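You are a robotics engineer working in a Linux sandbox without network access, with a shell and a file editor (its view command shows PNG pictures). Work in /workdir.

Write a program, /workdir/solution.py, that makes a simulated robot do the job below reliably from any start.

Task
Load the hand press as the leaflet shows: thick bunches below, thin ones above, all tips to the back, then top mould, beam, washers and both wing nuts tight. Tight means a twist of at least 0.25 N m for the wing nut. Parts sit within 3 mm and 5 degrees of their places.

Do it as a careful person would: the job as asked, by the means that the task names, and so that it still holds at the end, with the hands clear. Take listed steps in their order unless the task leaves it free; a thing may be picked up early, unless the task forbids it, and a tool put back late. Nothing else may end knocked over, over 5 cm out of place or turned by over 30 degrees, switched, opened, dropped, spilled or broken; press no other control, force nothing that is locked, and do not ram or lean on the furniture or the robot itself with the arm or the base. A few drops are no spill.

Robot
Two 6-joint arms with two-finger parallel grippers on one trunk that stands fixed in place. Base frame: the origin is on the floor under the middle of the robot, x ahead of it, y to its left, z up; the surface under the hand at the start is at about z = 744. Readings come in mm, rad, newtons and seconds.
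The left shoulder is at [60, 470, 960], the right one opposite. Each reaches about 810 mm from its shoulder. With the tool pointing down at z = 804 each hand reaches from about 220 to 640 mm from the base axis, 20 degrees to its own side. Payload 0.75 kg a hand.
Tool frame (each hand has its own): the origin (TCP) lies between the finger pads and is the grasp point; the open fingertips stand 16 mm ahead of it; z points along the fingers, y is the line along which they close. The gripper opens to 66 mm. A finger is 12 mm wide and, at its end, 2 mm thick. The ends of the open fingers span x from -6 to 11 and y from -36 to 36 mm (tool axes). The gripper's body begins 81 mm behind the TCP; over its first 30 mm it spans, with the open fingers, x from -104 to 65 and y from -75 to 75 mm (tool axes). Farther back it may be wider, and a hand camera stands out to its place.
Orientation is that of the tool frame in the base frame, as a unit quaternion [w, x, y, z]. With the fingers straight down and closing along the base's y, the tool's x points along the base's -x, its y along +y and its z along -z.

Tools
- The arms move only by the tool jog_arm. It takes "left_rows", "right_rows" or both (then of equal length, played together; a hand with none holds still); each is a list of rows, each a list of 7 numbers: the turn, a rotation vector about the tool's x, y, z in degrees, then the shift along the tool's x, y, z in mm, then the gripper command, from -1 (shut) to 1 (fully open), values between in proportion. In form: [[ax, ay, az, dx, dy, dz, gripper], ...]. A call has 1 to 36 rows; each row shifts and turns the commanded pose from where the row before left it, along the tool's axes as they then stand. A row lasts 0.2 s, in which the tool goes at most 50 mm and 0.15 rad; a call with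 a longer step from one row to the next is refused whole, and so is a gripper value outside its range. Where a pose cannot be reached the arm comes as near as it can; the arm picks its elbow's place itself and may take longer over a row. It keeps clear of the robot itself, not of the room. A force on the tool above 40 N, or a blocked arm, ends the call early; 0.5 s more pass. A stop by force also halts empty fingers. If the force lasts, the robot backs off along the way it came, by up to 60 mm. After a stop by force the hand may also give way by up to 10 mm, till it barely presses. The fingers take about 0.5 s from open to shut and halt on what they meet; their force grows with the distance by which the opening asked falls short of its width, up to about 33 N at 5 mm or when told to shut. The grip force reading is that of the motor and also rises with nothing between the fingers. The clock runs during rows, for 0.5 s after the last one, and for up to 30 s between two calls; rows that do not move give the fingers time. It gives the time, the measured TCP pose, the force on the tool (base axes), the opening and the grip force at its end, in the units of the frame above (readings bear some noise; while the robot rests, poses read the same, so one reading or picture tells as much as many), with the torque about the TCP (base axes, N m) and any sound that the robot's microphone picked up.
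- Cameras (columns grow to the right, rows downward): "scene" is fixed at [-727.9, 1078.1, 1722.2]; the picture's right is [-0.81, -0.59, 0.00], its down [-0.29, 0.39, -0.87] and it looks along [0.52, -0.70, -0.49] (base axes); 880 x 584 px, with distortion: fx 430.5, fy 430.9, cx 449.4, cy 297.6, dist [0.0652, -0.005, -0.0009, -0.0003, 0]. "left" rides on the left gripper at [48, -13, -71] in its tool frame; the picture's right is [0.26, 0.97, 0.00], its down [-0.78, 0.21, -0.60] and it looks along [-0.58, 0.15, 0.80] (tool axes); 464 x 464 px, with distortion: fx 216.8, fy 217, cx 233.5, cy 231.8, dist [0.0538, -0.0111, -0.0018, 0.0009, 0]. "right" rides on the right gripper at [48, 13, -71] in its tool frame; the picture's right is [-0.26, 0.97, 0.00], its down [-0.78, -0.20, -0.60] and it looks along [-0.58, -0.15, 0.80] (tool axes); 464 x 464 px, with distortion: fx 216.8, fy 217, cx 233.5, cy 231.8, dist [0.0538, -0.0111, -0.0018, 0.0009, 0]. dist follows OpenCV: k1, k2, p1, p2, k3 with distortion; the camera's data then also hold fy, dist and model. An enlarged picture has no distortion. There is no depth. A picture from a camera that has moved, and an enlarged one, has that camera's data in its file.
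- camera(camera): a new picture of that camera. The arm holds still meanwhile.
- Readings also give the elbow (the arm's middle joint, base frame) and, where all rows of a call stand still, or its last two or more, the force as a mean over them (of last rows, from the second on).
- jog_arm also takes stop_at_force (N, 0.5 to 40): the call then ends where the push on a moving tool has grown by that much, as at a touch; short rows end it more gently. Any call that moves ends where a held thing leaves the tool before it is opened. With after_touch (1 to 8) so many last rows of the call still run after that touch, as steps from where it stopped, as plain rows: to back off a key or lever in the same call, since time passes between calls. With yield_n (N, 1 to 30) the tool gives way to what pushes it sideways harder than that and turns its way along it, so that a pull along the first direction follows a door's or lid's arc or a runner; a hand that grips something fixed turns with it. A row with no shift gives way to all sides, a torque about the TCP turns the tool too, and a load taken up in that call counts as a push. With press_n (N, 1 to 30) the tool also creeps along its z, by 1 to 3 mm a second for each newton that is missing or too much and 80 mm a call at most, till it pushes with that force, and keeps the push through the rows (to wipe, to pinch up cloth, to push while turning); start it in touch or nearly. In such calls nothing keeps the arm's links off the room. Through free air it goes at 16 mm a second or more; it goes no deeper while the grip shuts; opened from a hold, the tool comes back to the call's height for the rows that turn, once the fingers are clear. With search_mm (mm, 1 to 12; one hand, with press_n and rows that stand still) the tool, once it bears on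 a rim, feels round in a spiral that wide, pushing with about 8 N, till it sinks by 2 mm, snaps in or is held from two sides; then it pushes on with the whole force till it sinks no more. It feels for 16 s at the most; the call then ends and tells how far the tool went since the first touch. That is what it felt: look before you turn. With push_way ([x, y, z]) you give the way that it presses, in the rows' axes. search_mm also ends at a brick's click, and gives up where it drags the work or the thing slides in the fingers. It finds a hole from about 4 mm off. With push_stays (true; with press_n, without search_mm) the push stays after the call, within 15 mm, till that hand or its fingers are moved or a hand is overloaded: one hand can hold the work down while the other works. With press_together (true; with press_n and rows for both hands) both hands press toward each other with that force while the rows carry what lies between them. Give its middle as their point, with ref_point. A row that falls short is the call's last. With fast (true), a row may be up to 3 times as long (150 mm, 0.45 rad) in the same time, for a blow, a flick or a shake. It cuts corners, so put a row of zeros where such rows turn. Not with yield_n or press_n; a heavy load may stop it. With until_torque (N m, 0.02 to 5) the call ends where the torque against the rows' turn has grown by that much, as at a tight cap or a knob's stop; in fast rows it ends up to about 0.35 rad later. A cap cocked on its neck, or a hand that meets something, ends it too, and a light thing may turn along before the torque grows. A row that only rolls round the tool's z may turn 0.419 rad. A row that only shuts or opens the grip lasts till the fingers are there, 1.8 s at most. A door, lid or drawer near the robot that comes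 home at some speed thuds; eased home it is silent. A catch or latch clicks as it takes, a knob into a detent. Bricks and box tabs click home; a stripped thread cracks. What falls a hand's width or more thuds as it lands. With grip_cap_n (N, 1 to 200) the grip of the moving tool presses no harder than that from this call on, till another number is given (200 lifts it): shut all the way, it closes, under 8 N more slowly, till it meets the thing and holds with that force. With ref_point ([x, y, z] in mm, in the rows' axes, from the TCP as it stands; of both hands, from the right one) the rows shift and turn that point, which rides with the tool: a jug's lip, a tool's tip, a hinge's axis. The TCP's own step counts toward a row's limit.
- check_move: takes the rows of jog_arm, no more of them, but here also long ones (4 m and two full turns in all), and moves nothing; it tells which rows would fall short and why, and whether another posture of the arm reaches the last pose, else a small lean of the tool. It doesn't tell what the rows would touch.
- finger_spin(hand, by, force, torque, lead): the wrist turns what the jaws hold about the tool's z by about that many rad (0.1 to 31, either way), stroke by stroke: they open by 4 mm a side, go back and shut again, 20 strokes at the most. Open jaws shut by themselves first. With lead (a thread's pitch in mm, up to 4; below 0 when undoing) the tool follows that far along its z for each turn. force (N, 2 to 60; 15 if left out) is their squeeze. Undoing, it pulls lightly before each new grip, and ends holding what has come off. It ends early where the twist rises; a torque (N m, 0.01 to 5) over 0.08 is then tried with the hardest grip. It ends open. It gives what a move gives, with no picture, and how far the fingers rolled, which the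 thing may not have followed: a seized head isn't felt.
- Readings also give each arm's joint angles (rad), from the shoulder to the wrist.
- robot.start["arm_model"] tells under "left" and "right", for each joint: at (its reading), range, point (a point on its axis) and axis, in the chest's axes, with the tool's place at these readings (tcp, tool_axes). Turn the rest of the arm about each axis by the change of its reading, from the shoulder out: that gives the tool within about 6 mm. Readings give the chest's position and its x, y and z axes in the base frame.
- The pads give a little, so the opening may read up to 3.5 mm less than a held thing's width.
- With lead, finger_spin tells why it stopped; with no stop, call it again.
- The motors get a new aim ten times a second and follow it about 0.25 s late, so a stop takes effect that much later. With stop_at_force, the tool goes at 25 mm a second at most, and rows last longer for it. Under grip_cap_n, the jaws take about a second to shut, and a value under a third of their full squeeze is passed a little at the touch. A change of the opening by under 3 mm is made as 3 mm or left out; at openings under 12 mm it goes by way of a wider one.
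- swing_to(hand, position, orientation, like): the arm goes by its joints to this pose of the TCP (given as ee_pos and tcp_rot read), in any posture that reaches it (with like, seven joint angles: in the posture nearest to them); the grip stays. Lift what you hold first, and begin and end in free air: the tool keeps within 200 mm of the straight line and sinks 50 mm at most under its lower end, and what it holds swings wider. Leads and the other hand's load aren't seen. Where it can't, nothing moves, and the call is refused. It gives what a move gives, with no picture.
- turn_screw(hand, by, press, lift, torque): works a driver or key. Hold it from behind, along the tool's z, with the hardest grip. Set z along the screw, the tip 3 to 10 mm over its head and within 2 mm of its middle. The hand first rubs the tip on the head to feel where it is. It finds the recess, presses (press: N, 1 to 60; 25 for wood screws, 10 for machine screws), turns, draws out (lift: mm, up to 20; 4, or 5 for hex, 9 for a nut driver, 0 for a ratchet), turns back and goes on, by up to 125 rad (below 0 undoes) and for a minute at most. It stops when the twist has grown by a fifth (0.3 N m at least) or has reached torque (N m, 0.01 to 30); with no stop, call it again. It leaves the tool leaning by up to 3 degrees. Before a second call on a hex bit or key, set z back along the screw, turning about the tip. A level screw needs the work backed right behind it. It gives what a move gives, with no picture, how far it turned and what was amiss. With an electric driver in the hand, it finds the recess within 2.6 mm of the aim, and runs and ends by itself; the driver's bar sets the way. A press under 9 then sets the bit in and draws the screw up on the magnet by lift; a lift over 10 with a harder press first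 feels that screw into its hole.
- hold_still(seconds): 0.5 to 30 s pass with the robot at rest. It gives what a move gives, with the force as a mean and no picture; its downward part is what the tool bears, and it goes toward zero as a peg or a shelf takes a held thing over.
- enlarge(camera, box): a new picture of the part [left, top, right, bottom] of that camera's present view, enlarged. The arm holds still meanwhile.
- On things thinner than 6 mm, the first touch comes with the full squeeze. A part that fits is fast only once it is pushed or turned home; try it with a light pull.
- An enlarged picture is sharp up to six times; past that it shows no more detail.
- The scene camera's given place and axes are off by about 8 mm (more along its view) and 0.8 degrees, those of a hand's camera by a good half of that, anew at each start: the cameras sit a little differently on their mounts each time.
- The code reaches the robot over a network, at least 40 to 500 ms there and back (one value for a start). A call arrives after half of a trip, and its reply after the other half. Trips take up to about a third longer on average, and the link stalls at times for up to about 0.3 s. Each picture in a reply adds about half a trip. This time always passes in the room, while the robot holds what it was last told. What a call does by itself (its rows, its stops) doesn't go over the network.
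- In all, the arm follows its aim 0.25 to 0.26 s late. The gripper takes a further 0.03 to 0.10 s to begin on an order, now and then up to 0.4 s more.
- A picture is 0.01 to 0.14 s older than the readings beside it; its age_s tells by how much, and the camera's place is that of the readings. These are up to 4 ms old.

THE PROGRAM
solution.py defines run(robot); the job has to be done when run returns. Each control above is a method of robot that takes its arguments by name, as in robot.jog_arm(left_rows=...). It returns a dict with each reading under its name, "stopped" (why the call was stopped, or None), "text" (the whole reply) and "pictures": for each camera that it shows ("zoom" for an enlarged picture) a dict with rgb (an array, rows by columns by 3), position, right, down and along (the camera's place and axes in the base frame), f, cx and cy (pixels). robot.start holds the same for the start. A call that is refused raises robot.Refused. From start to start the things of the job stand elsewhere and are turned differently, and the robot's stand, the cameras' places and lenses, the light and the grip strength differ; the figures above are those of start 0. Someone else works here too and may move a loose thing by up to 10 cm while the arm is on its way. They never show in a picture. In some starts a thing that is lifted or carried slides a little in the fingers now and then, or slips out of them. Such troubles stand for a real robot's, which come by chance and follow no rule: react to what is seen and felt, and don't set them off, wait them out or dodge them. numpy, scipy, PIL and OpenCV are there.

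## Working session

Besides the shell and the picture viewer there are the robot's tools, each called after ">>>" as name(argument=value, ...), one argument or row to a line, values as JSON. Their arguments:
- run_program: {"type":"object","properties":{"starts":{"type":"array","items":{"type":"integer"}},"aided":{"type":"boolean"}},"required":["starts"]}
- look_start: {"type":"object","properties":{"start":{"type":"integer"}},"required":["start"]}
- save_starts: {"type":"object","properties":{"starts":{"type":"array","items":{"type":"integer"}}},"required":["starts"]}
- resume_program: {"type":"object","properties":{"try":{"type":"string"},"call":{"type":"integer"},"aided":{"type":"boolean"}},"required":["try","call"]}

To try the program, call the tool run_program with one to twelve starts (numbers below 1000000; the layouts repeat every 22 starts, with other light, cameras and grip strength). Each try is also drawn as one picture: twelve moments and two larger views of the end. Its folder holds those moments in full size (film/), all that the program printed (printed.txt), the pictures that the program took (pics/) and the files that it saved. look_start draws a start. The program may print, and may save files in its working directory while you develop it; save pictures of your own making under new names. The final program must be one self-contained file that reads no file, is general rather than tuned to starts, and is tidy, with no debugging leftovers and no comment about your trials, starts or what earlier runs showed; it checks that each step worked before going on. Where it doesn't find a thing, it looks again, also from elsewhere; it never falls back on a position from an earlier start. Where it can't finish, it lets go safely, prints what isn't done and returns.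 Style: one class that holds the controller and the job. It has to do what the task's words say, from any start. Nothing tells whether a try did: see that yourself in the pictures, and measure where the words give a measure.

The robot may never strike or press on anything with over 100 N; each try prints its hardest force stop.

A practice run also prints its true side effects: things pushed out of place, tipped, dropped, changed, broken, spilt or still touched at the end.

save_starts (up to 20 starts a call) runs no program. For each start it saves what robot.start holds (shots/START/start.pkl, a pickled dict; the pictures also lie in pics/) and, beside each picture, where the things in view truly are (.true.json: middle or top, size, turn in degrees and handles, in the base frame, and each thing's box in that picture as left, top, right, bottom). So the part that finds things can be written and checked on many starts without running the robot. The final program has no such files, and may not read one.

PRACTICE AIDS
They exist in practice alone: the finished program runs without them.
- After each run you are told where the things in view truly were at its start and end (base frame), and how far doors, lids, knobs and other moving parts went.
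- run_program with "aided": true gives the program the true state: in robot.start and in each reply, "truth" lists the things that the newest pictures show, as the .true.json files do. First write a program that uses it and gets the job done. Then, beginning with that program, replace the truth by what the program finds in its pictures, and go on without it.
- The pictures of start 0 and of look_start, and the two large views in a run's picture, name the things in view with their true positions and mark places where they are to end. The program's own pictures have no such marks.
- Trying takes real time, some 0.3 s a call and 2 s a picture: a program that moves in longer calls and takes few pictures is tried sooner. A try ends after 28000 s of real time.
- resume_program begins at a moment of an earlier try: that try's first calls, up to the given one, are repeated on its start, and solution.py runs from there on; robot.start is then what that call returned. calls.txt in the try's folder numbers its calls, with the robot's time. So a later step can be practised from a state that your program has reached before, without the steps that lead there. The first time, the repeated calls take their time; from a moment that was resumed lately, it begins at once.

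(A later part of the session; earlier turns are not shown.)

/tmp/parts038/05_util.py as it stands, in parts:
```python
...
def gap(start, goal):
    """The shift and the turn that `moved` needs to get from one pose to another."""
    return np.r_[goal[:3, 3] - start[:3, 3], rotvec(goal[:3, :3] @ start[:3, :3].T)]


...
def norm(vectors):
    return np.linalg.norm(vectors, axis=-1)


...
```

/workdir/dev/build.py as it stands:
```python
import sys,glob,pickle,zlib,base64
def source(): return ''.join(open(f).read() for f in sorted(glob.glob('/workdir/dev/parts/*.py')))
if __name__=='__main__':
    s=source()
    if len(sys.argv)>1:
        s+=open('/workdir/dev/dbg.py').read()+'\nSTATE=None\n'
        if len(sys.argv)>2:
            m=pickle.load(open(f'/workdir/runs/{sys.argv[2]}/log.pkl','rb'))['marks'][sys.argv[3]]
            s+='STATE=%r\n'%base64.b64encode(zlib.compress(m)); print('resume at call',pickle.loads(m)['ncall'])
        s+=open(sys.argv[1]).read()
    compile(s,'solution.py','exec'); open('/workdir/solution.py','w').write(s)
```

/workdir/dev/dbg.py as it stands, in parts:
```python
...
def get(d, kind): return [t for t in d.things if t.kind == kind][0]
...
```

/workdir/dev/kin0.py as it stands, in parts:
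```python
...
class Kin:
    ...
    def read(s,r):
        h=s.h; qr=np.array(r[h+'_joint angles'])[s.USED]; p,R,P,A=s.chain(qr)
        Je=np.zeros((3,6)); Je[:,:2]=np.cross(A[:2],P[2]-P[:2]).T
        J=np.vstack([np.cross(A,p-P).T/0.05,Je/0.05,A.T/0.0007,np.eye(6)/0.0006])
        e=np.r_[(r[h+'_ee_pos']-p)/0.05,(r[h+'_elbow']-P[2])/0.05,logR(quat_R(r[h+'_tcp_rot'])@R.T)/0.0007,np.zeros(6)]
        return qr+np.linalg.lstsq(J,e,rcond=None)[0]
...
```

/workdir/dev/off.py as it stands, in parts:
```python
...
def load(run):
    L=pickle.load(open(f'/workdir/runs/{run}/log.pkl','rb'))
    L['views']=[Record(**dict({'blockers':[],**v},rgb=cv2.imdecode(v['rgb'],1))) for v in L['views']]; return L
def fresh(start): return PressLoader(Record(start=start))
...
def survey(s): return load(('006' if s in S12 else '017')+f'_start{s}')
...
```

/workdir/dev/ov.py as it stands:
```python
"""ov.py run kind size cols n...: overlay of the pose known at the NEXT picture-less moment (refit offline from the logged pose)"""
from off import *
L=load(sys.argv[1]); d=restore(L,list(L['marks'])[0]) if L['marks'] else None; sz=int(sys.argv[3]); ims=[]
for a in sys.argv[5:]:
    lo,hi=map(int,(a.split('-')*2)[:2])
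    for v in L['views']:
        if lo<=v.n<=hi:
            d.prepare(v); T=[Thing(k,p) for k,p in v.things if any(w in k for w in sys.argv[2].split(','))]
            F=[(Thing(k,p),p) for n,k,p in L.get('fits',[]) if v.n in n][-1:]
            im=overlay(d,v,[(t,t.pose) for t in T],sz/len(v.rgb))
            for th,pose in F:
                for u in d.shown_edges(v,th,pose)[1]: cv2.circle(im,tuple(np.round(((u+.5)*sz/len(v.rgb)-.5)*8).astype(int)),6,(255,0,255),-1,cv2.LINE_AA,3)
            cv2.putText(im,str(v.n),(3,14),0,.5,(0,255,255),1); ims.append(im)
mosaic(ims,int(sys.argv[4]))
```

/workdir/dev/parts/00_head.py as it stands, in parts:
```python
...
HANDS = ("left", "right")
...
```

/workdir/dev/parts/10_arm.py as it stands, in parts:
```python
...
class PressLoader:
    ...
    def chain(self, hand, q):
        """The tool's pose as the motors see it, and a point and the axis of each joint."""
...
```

View /tmp/m.png

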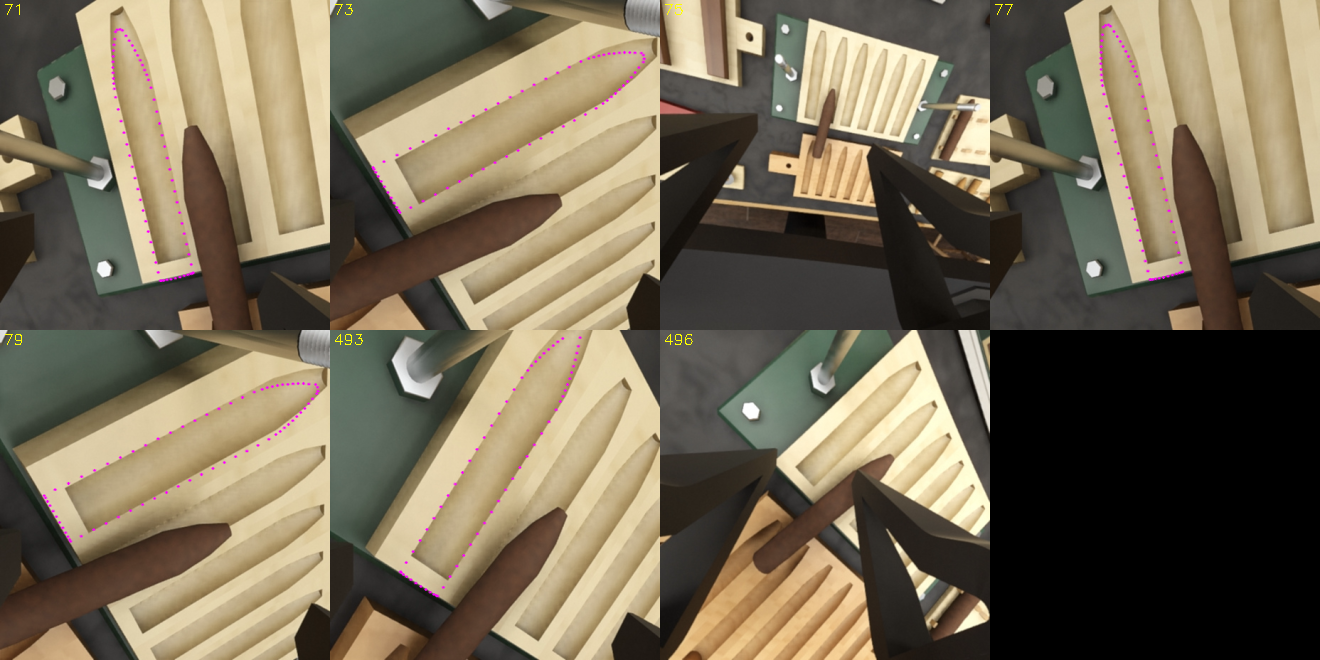

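```bash
cd /workdir/dev; ./lr 038_start4 225 350 | cut -c1-110; echo;  ./lr 038_start10 130 275 | cut -c1-110; echo; ./lr 038_start3 440 545 | cut -c1-110;  ./lr 038_start3 780 860 | cut -c1-140; echo; ./lr 038_start1 270 410 | cut -c1-160
```

```text
[227] at put 10 [-1.7 0.3 9.6 1.6 -45.4 -1.7] [-46.94 19.81]
[231] SEAT thick bunch 0.94 62 2.64 [-0.7 -1.1 2.6 -0.2 5.2 0.4]
[231] MARK 4
[237] inspect thick bunch 0.81 112 [-0.54 -1.47 -1.31] 0.63 40.03
[237] plan right 45.63 False [0 2.9 14.08] [566.5 -102.9 746.8 84 6 6.6]
[240] hover 0.9 45 [-0.48 0.14 0.14] [-40.98 9.65]
[242] at grasp [0.26 -0.05 -0.08 0 0 -0.01]
[243] shut 19.9 6.5
[249] at put 0 [-0.3 1.2 1.6 11.7 0.4 -1.6] [-42.05 0.67]
[257] inspect thick bunch 0.59 76 [-4.04 0.38 1.36] 0.54 54.95
[263] inspect thick bunch 0.58 76 [-2.51 -0.48 -1.98] 0.55 54.9
[300] inspect thick bunch 0.58 76 [-1.76 -0.38 -2.33] 0.54 55.12
[337] inspect thick bunch 0.59 77 [-1.82 -0.36 -2.06] 0.54 55.82
[337] TROUBLE the thick bunch is nowhere to be seen
[342] inspect thick bunch 0.77 106 [-1.7 -0.74 -1.68] 0.61 46.62
[342] plan left 23.32 True [0 -8.95 9.18] [334.8 73.8 769.3 96.2 -37.9 -4.3]
[345] hover 0.86 57 [0.1 0.14 0.16] [32.82 -0.1]
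[347] at grasp [0.91 0.36 0.82 0 0 0]
[348] shut 19.9 6.5

[134] at put 6 [-1.1 0.6 5.6 -0.9 -50.5 -2.3] [23.9 -0.24]
[138] SEAT thick bunch 0.89 66 1.33 [0.6 -0.9 0.8 4.3 -39.4 -2.3]
[138] MARK 2
[144] inspect thick bunch 0.87 121 [-0.34 -0.14 -0.13] 0.59 46.86
[144] plan right 43.33 False [0 8.79 10.1] [579.3 -170.9 761.7 90.6 4.1 -2.3]
[147] hover 0.88 59 [0.02 0.1 0.07] [27.95 -0.17]
[149] at grasp [0.94 -0.71 -0.59 0 0 -0]
[150] shut 19.7 6.9
[155] at put 0 [1.6 0.6 1.6 1.2 -3.5 -1.8] [28.19 -0.1]
[162] inspect thick bunch 0.57 79 [-0.37 0.13 0.92] 0.54 53.78
[169] inspect thick bunch 0.56 78 [-1.33 0.35 -2.48] 0.54 54.05
[206] inspect thick bunch 0.53 74 [-0.69 0.31 -2.93] 0.54 54.07
[244] inspect thick bunch 0.58 80 [-2.2 0.63 -2.25] 0.54 53.9
[244] TROUBLE the thick bunch is nowhere to be seen
[249] inspect thick bunch 0.76 106 [-1.91 0.82 -2.46] 0.64 42.56
[249] plan left 20.36 True [0 -0.06 14.02] [352.9 56 776.9 79.4 -42.3 5.1]
[252] hover 0.95 39 [2.25 -0.4 1.19] [-18.77 -0.21]
[254] at grasp [-0.12 0.68 0.64 0 0 0]
[255] shut 19.7 6.8
[261] hold 0.63 54 [1.1 0 -0.2 -2.6 1.8 -3.9] [0.5 0.3 0.5 18.5 5.2 4.4]
[264] at put 6 [-0.3 0.5 5.2 -2 -47.1 0.5] [-23.8 0.01]
[268] SEAT thick bunch 0.88 53 -0.31 [-0.7 0.3 -0.3 -0.1 1.3 -0.3]
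[268] MARK 3
[273] inspect thick bunch 0.76 99 [-1.48 0.2 1.42] 0.61 43.46
[273] plan right 43.77 False [0 -8.95 9.18] [578 -98.6 763.1 -89.3 6.6 -2.6]

[440] at grasp [0.05 0.47 -0.21 0 0 -0.01]
[441] shut 15.8 4.9
[447] hold 0.73 69 [1.9 -0.7 -1.2 4.2 -0.4 -10.8] [0.4 0.3 0.5 18.3 6.1 2.4]
[452] at put 10 [-1.1 0.2 11 -10.8 -48.2 2.6] [-15.72 20.4]
[456] SEAT thin bunch 0.87 77 1.95 [-0.6 -0.3 1.7 4 -2 2.1]
[456] MARK 12
[462] inspect thin bunch 0.51 62 [16.36 2.48 -5.76] 0.63 41.17
[468] inspect thin bunch 0.5 58 [-14.93 4.94 -9.66] 0.74 34.53
[505] inspect thin bunch 0.38 51 [17.3 -2.12 -7.67] 0.76 32.81
[542] inspect thin bunch 0.45 53 [-15.55 3.19 -8.63] 0.76 32.98
[542] TROUBLE the thin bunch is nowhere to be seen
[799] inspect thin bunch 0.88 106 [1.02 -0.42 -0.23] 1.14 18.45
[799] plan right 69.96 True [0 -31.01 12.6] [186 -340.2 754.8 172.9 22.8 -8]
[804] ODD {'right hand out of reach, approached as far as the arm can': "row 17 (row 17: the arm would meet the robot's body; short by 4.0 m
[806] hover 0.53 20 [-2.34 0.32 1.44] [-6 -21.66]
[809] ODD {'right hand out of reach, approached as far as the arm can': "row 2 (row 2: the arm would meet the robot's body; short by 8.0 mm 
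[810] ODD {'right hand out of reach, approached as far as the arm can': "row 1 (row 1: the arm would meet the robot's body; short by 12.0 mm
[811] ODD {'right hand out of reach, approached as far as the arm can': "row 1 (row 1: the arm would meet the robot's body; short by 13.0 mm
[812] ODD {'right hand out of reach, approached as far as the arm can': "row 1 (row 1: the arm would meet the robot's body; short by 12.0 mm
[812] TROUBLE the arm fell short
[817] inspect thin bunch 0.94 132 [0.59 0.16 -0.98] 0.98 24.85
[817] plan right 165.75 False [0 6.71 13.8] [186.5 -340.1 755 173.1 18.5 4.7]
[821] hover 0.59 20 [-0.11 0.36 -0.3] [17.79 -30.4]
[823] ODD {'right hand out of reach, approached as far as the arm can': "row 2 (row 2: the arm would meet the robot's body; short by 4.0 mm 
[824] ODD {'right hand out of reach, approached as far as the arm can': "row 1 (row 1: the arm would meet the robot's body; short by 8.0 mm 
[825] ODD {'right hand out of reach, approached as far as the arm can': "row 1 (row 1: the arm would meet the robot's body; short by 7.0 mm 
[826] ODD {'right hand out of reach, approached as far as the arm can': "row 1 (row 1: the arm would meet the robot's body; short by 7.0 mm 
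[826] TROUBLE the arm fell short
[830] inspect thin bunch 0.97 134 [-0.24 0.12 -0.75] 1.15 17.31
[830] plan right 165.41 False [0 -1.62 17.02] [186.2 -340 754.4 172.8 536.7 -62.4]
[833] hover 0.92 47 [0.46 0.64 -0.08] [-17.13 32.7]
[836] at grasp [-1.05 -0.9 0.24 0 0.01 -0]
[837] shut 15.7 6.4
[839] STOPPED stopped in row 10 (right hand): the held thing left the tool
[839] TROUBLE stopped in row 10 (right hand): the held thing left the tool
[846] inspect thin bunch 0.07 7 [14.15 12.51 -2.87] 2.26 47.76
[852] inspect thin bunch 0.97 112 [0.26 -0.1 -1] 0.73 38.9
[852] plan right 37.9 True [0 -17.06 14.02] [196.8 -336 755 173.1 8.2 1.8]
[855] hover 0.9 27 [-0.09 -0.86 -0.65] [-19.61 -20.6]
[857] at grasp [-0.47 0.07 0.45 0 0 -0]
[858] shut 15.8 4.2

[272] inspect thick bunch 0.79 110 [-0.61 -0.08 0.25] 0.75 35.16
[272] plan right 23.58 True [0 -3.49 13.54] [244.7 -347.3 741.5 163 3.7 -10.8]
[276] hover 0.9 28 [0.62 -0.04 0.67] [-48.52 -0.23]
[278] at grasp [0.31 0.26 -0.19 0 0 0]
[279] shut 19.8 6.2
[284] hold 0.6 44 [1.6 0.5 -0.8 -3.7 -3.7 7.1] [0.6 0.5 0.7 19 12.5 8.3]
[290] at put 8 [-0.7 -0.1 6.6 -11 -46 0] [-50.61 9.09]
[294] SEAT thick bunch 0.86 30 1.13 [0.6 0.8 -0.5 -18.6 -38.9 -13.7]
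[294] MARK 6
[298] inspect middle mould 0.96 198 [0.7 -1.19 -0] 0.97 12.77
[298] plan left 19.15 True [0 -4.87 38.24] [374.3 58.4 731.4 -91.1 0.1 1]
[301] hover 0.94 121 [-0.26 -0.15 -0.04] [-55.87 -0.25]
[304] at grasp [-0.35 -0.29 0.65 0 0 0]
[305] shut 17.2 33.5
[307] STOPPED stopped in row 24 (left hand): the held thing left the tool
[307] ODD {'heard': 'thud'}
[307] TROUBLE stopped in row 24 (left hand): the held thing left the tool
[311] inspect middle mould 0.22 34 [0.1 -0.52 0.03] 1.0 0.0
[315] inspect middle mould 0.87 163 [0.54 -0.49 0.2] 0.96 0.0
[315] plan left 23.44 True [0 -8.48 30.78] [327.5 -154.8 744.5 -144 9.4 65.3]
[319] hover 0.69 86 [1 -1.13 0.27] [58.55 2.36]
[322] at grasp [-0.01 -1.07 3.02 -0.01 0 0]
[323] shut 17.2 33.3
[324] STOPPED stopped in row 4 (left hand):  at 40 N
[326] STOPPED stopped in row 13 (left hand): the held thing left the tool
[326] ODD {'heard': 'thud'}
[326] TROUBLE stopped in row 13 (left hand): the held thing left the tool
[331] inspect middle mould 0.44 79 [-9.54 6.47 -1.24] 0.97 27.46
[335] inspect middle mould 0.42 70 [4.63 5.18 0.28] 0.97 28.44
[371] inspect middle mould 0.46 79 [-2.5 -7.78 0.09] 0.97 27.67
[408] inspect middle mould 0.36 62 [-0.61 0.59 0.24] 0.97 28.28
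[408] TROUBLE the middle mould is nowhere to be seen
```

```bash
cd /workdir/dev; cat > m2.py <<'E'
from off import *
d=fresh(survey(0)['start'])
for run in sorted(glob.glob('/workdir/runs/03[358]_*')):
    run=os.path.basename(run); L=load(run)
    txt=open(f'/workdir/runs/{run}/log.txt').read(); kind=None; E={e['n']:e for e in L['log']}; o=''
    for l in txt.split('\n'):
        if 'inspect' in l: kind=l.split()[3]
        if ' shut ' in l and kind in('top','middle'):
            n=int(l[1:].split()[0]); h=max(HANDS,key=lambda h:E[n]['r'][h+'_grasp_force']); q=E[n]['q'][h]; T=d.chain(h,q)[0]; k=n+1
            while k+1 in E and E[k+1]['name']=='jog_arm' and 'left the' not in (E[k]['r'].get('stopped') or '') and norm(gap(T,d.chain(h,E[k]['q'][h])[0])[:2])<60 and k<n+5: k+=1
            if k not in E: continue
            q2=E[k]['q'][h]; tilt=[np.degrees(np.arccos(min(1,d.chain(h,x)[0][2,:3]@T[2,:3]))) for x in np.linspace(q,q2,15)]
            o+=' %s F%d dq%.1f tilt%d/%d%s;'%(kind[0],E[n]['r'][h+'_grasp_force'],np.abs(q2-q).max(),max(tilt),tilt[-1],' SLIP'*('left the' in (E[k]['r'].get('stopped') or '')))
    print(run[1:3],run[9:],o)
E
./py m2.py; ./py ov.py 038_start4 xx 330 4 254-257 339-342
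```

```text
33 0  m F32 dq2.1 tilt92/92; t F33 dq3.0 tilt9/8; t F32 dq2.2 tilt93/93;
33 14  m F32 dq1.1 tilt2/0; t F32 dq0.4 tilt1/1;
33 3  m F22 dq1.2 tilt2/1;
33 9  m F32 dq0.6 tilt0/0; t F33 dq0.9 tilt1/1;
35 1  m F32 dq1.0 tilt1/0; m F32 dq0.1 tilt1/1; t F32 dq0.5 tilt4/4; t F33 dq0.4 tilt0/0 SLIP; t F32 dq0.9 tilt1/1;
35 10  m F32 dq1.0 tilt2/1;
35 12  m F20 dq0.3 tilt15/15 SLIP; m F20 dq1.1 tilt1/1; t F19 dq3.9 tilt33/2;
35 17 
35 18  m F33 dq1.0 tilt1/0; t F33 dq0.1 tilt7/7; t F33 dq0.1 tilt1/1; t F32 dq0.1 tilt3/3; t F32 dq0.1 tilt5/5; t F33 dq0.2 tilt5/5; t F33 dq0.2 tilt4/4; t F32 dq0.2 tilt6/6;
35 19  m F31 dq0.8 tilt1/1; t F31 dq1.6 tilt59/59;
35 2  m F29 dq2.1 tilt89/89; t F29 dq1.9 tilt51/50; t F29 dq1.8 tilt50/50;
35 3  m F22 dq0.7 tilt1/1 SLIP; m F22 dq1.1 tilt2/0;
35 4 
35 5  m F33 dq0.8 tilt2/0; t F33 dq0.2 tilt12/12; t F33 dq0.9 tilt1/1; t F33 dq0.1 tilt0/0 SLIP; t F33 dq3.0 tilt27/4;
35 7  m F32 dq2.6 tilt12/6; t F32 dq1.7 tilt40/40;
35 8  m F24 dq0.8 tilt1/0 SLIP;
38 1  m F33 dq1.7 tilt29/18 SLIP; m F33 dq0.9 tilt7/3 SLIP;
38 10  m F32 dq1.1 tilt3/3; t F33 dq0.9 tilt7/7;
38 11  m F25 dq2.9 tilt43/42; t F25 dq2.2 tilt19/5;
38 12  m F20 dq0.3 tilt3/3 SLIP; m F20 dq2.3 tilt22/1; t F20 dq3.9 tilt33/2;
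38 16 
38 17  m F33 dq1.1 tilt4/4; t F32 dq0.1 tilt3/3; t F32 dq0.2 tilt10/10; t F32 dq0.4 tilt14/14; t F32 dq0.1 tilt2/2; t F33 dq0.4 tilt14/14; t F33 dq0.5 tilt14/14;
38 18  m F32 dq0.9 tilt2/0; t F33 dq1.2 tilt6/2; t F32 dq3.1 tilt2/2; t F33 dq0.7 tilt2/0;
38 2  m F29 dq1.0 tilt2/1; t F29 dq1.2 tilt2/2; t F30 dq0.7 tilt54/54 SLIP; t F29 dq1.9 tilt12/2; t F29 dq0.1 tilt2/2;
38 3  m F22 dq2.5 tilt24/1; t F23 dq0.5 tilt2/2; t F22 dq1.1 tilt2/1; t F22 dq2.5 tilt24/1; t F22 dq2.5 tilt24/1; t F23 dq1.1 tilt2/1;
38 4  m F32 dq0.8 tilt1/0 SLIP; m F32 dq0.4 tilt3/3; t F33 dq2.0 tilt19/0;
38 6  m F22 dq0.1 tilt0/0 SLIP; m F21 dq2.3 tilt33/19 SLIP; m F21 dq0.4 tilt2/2; t F22 dq1.8 tilt109/109;
38 8  m F24 dq0.7 tilt2/0; t F24 dq0.1 tilt5/5; t F24 dq0.2 tilt9/9; t F24 dq0.4 tilt15/15; t F24 dq0.2 tilt9/9; t F24 dq0.4 tilt15/15; t F24 dq0.1 tilt5/5;
```

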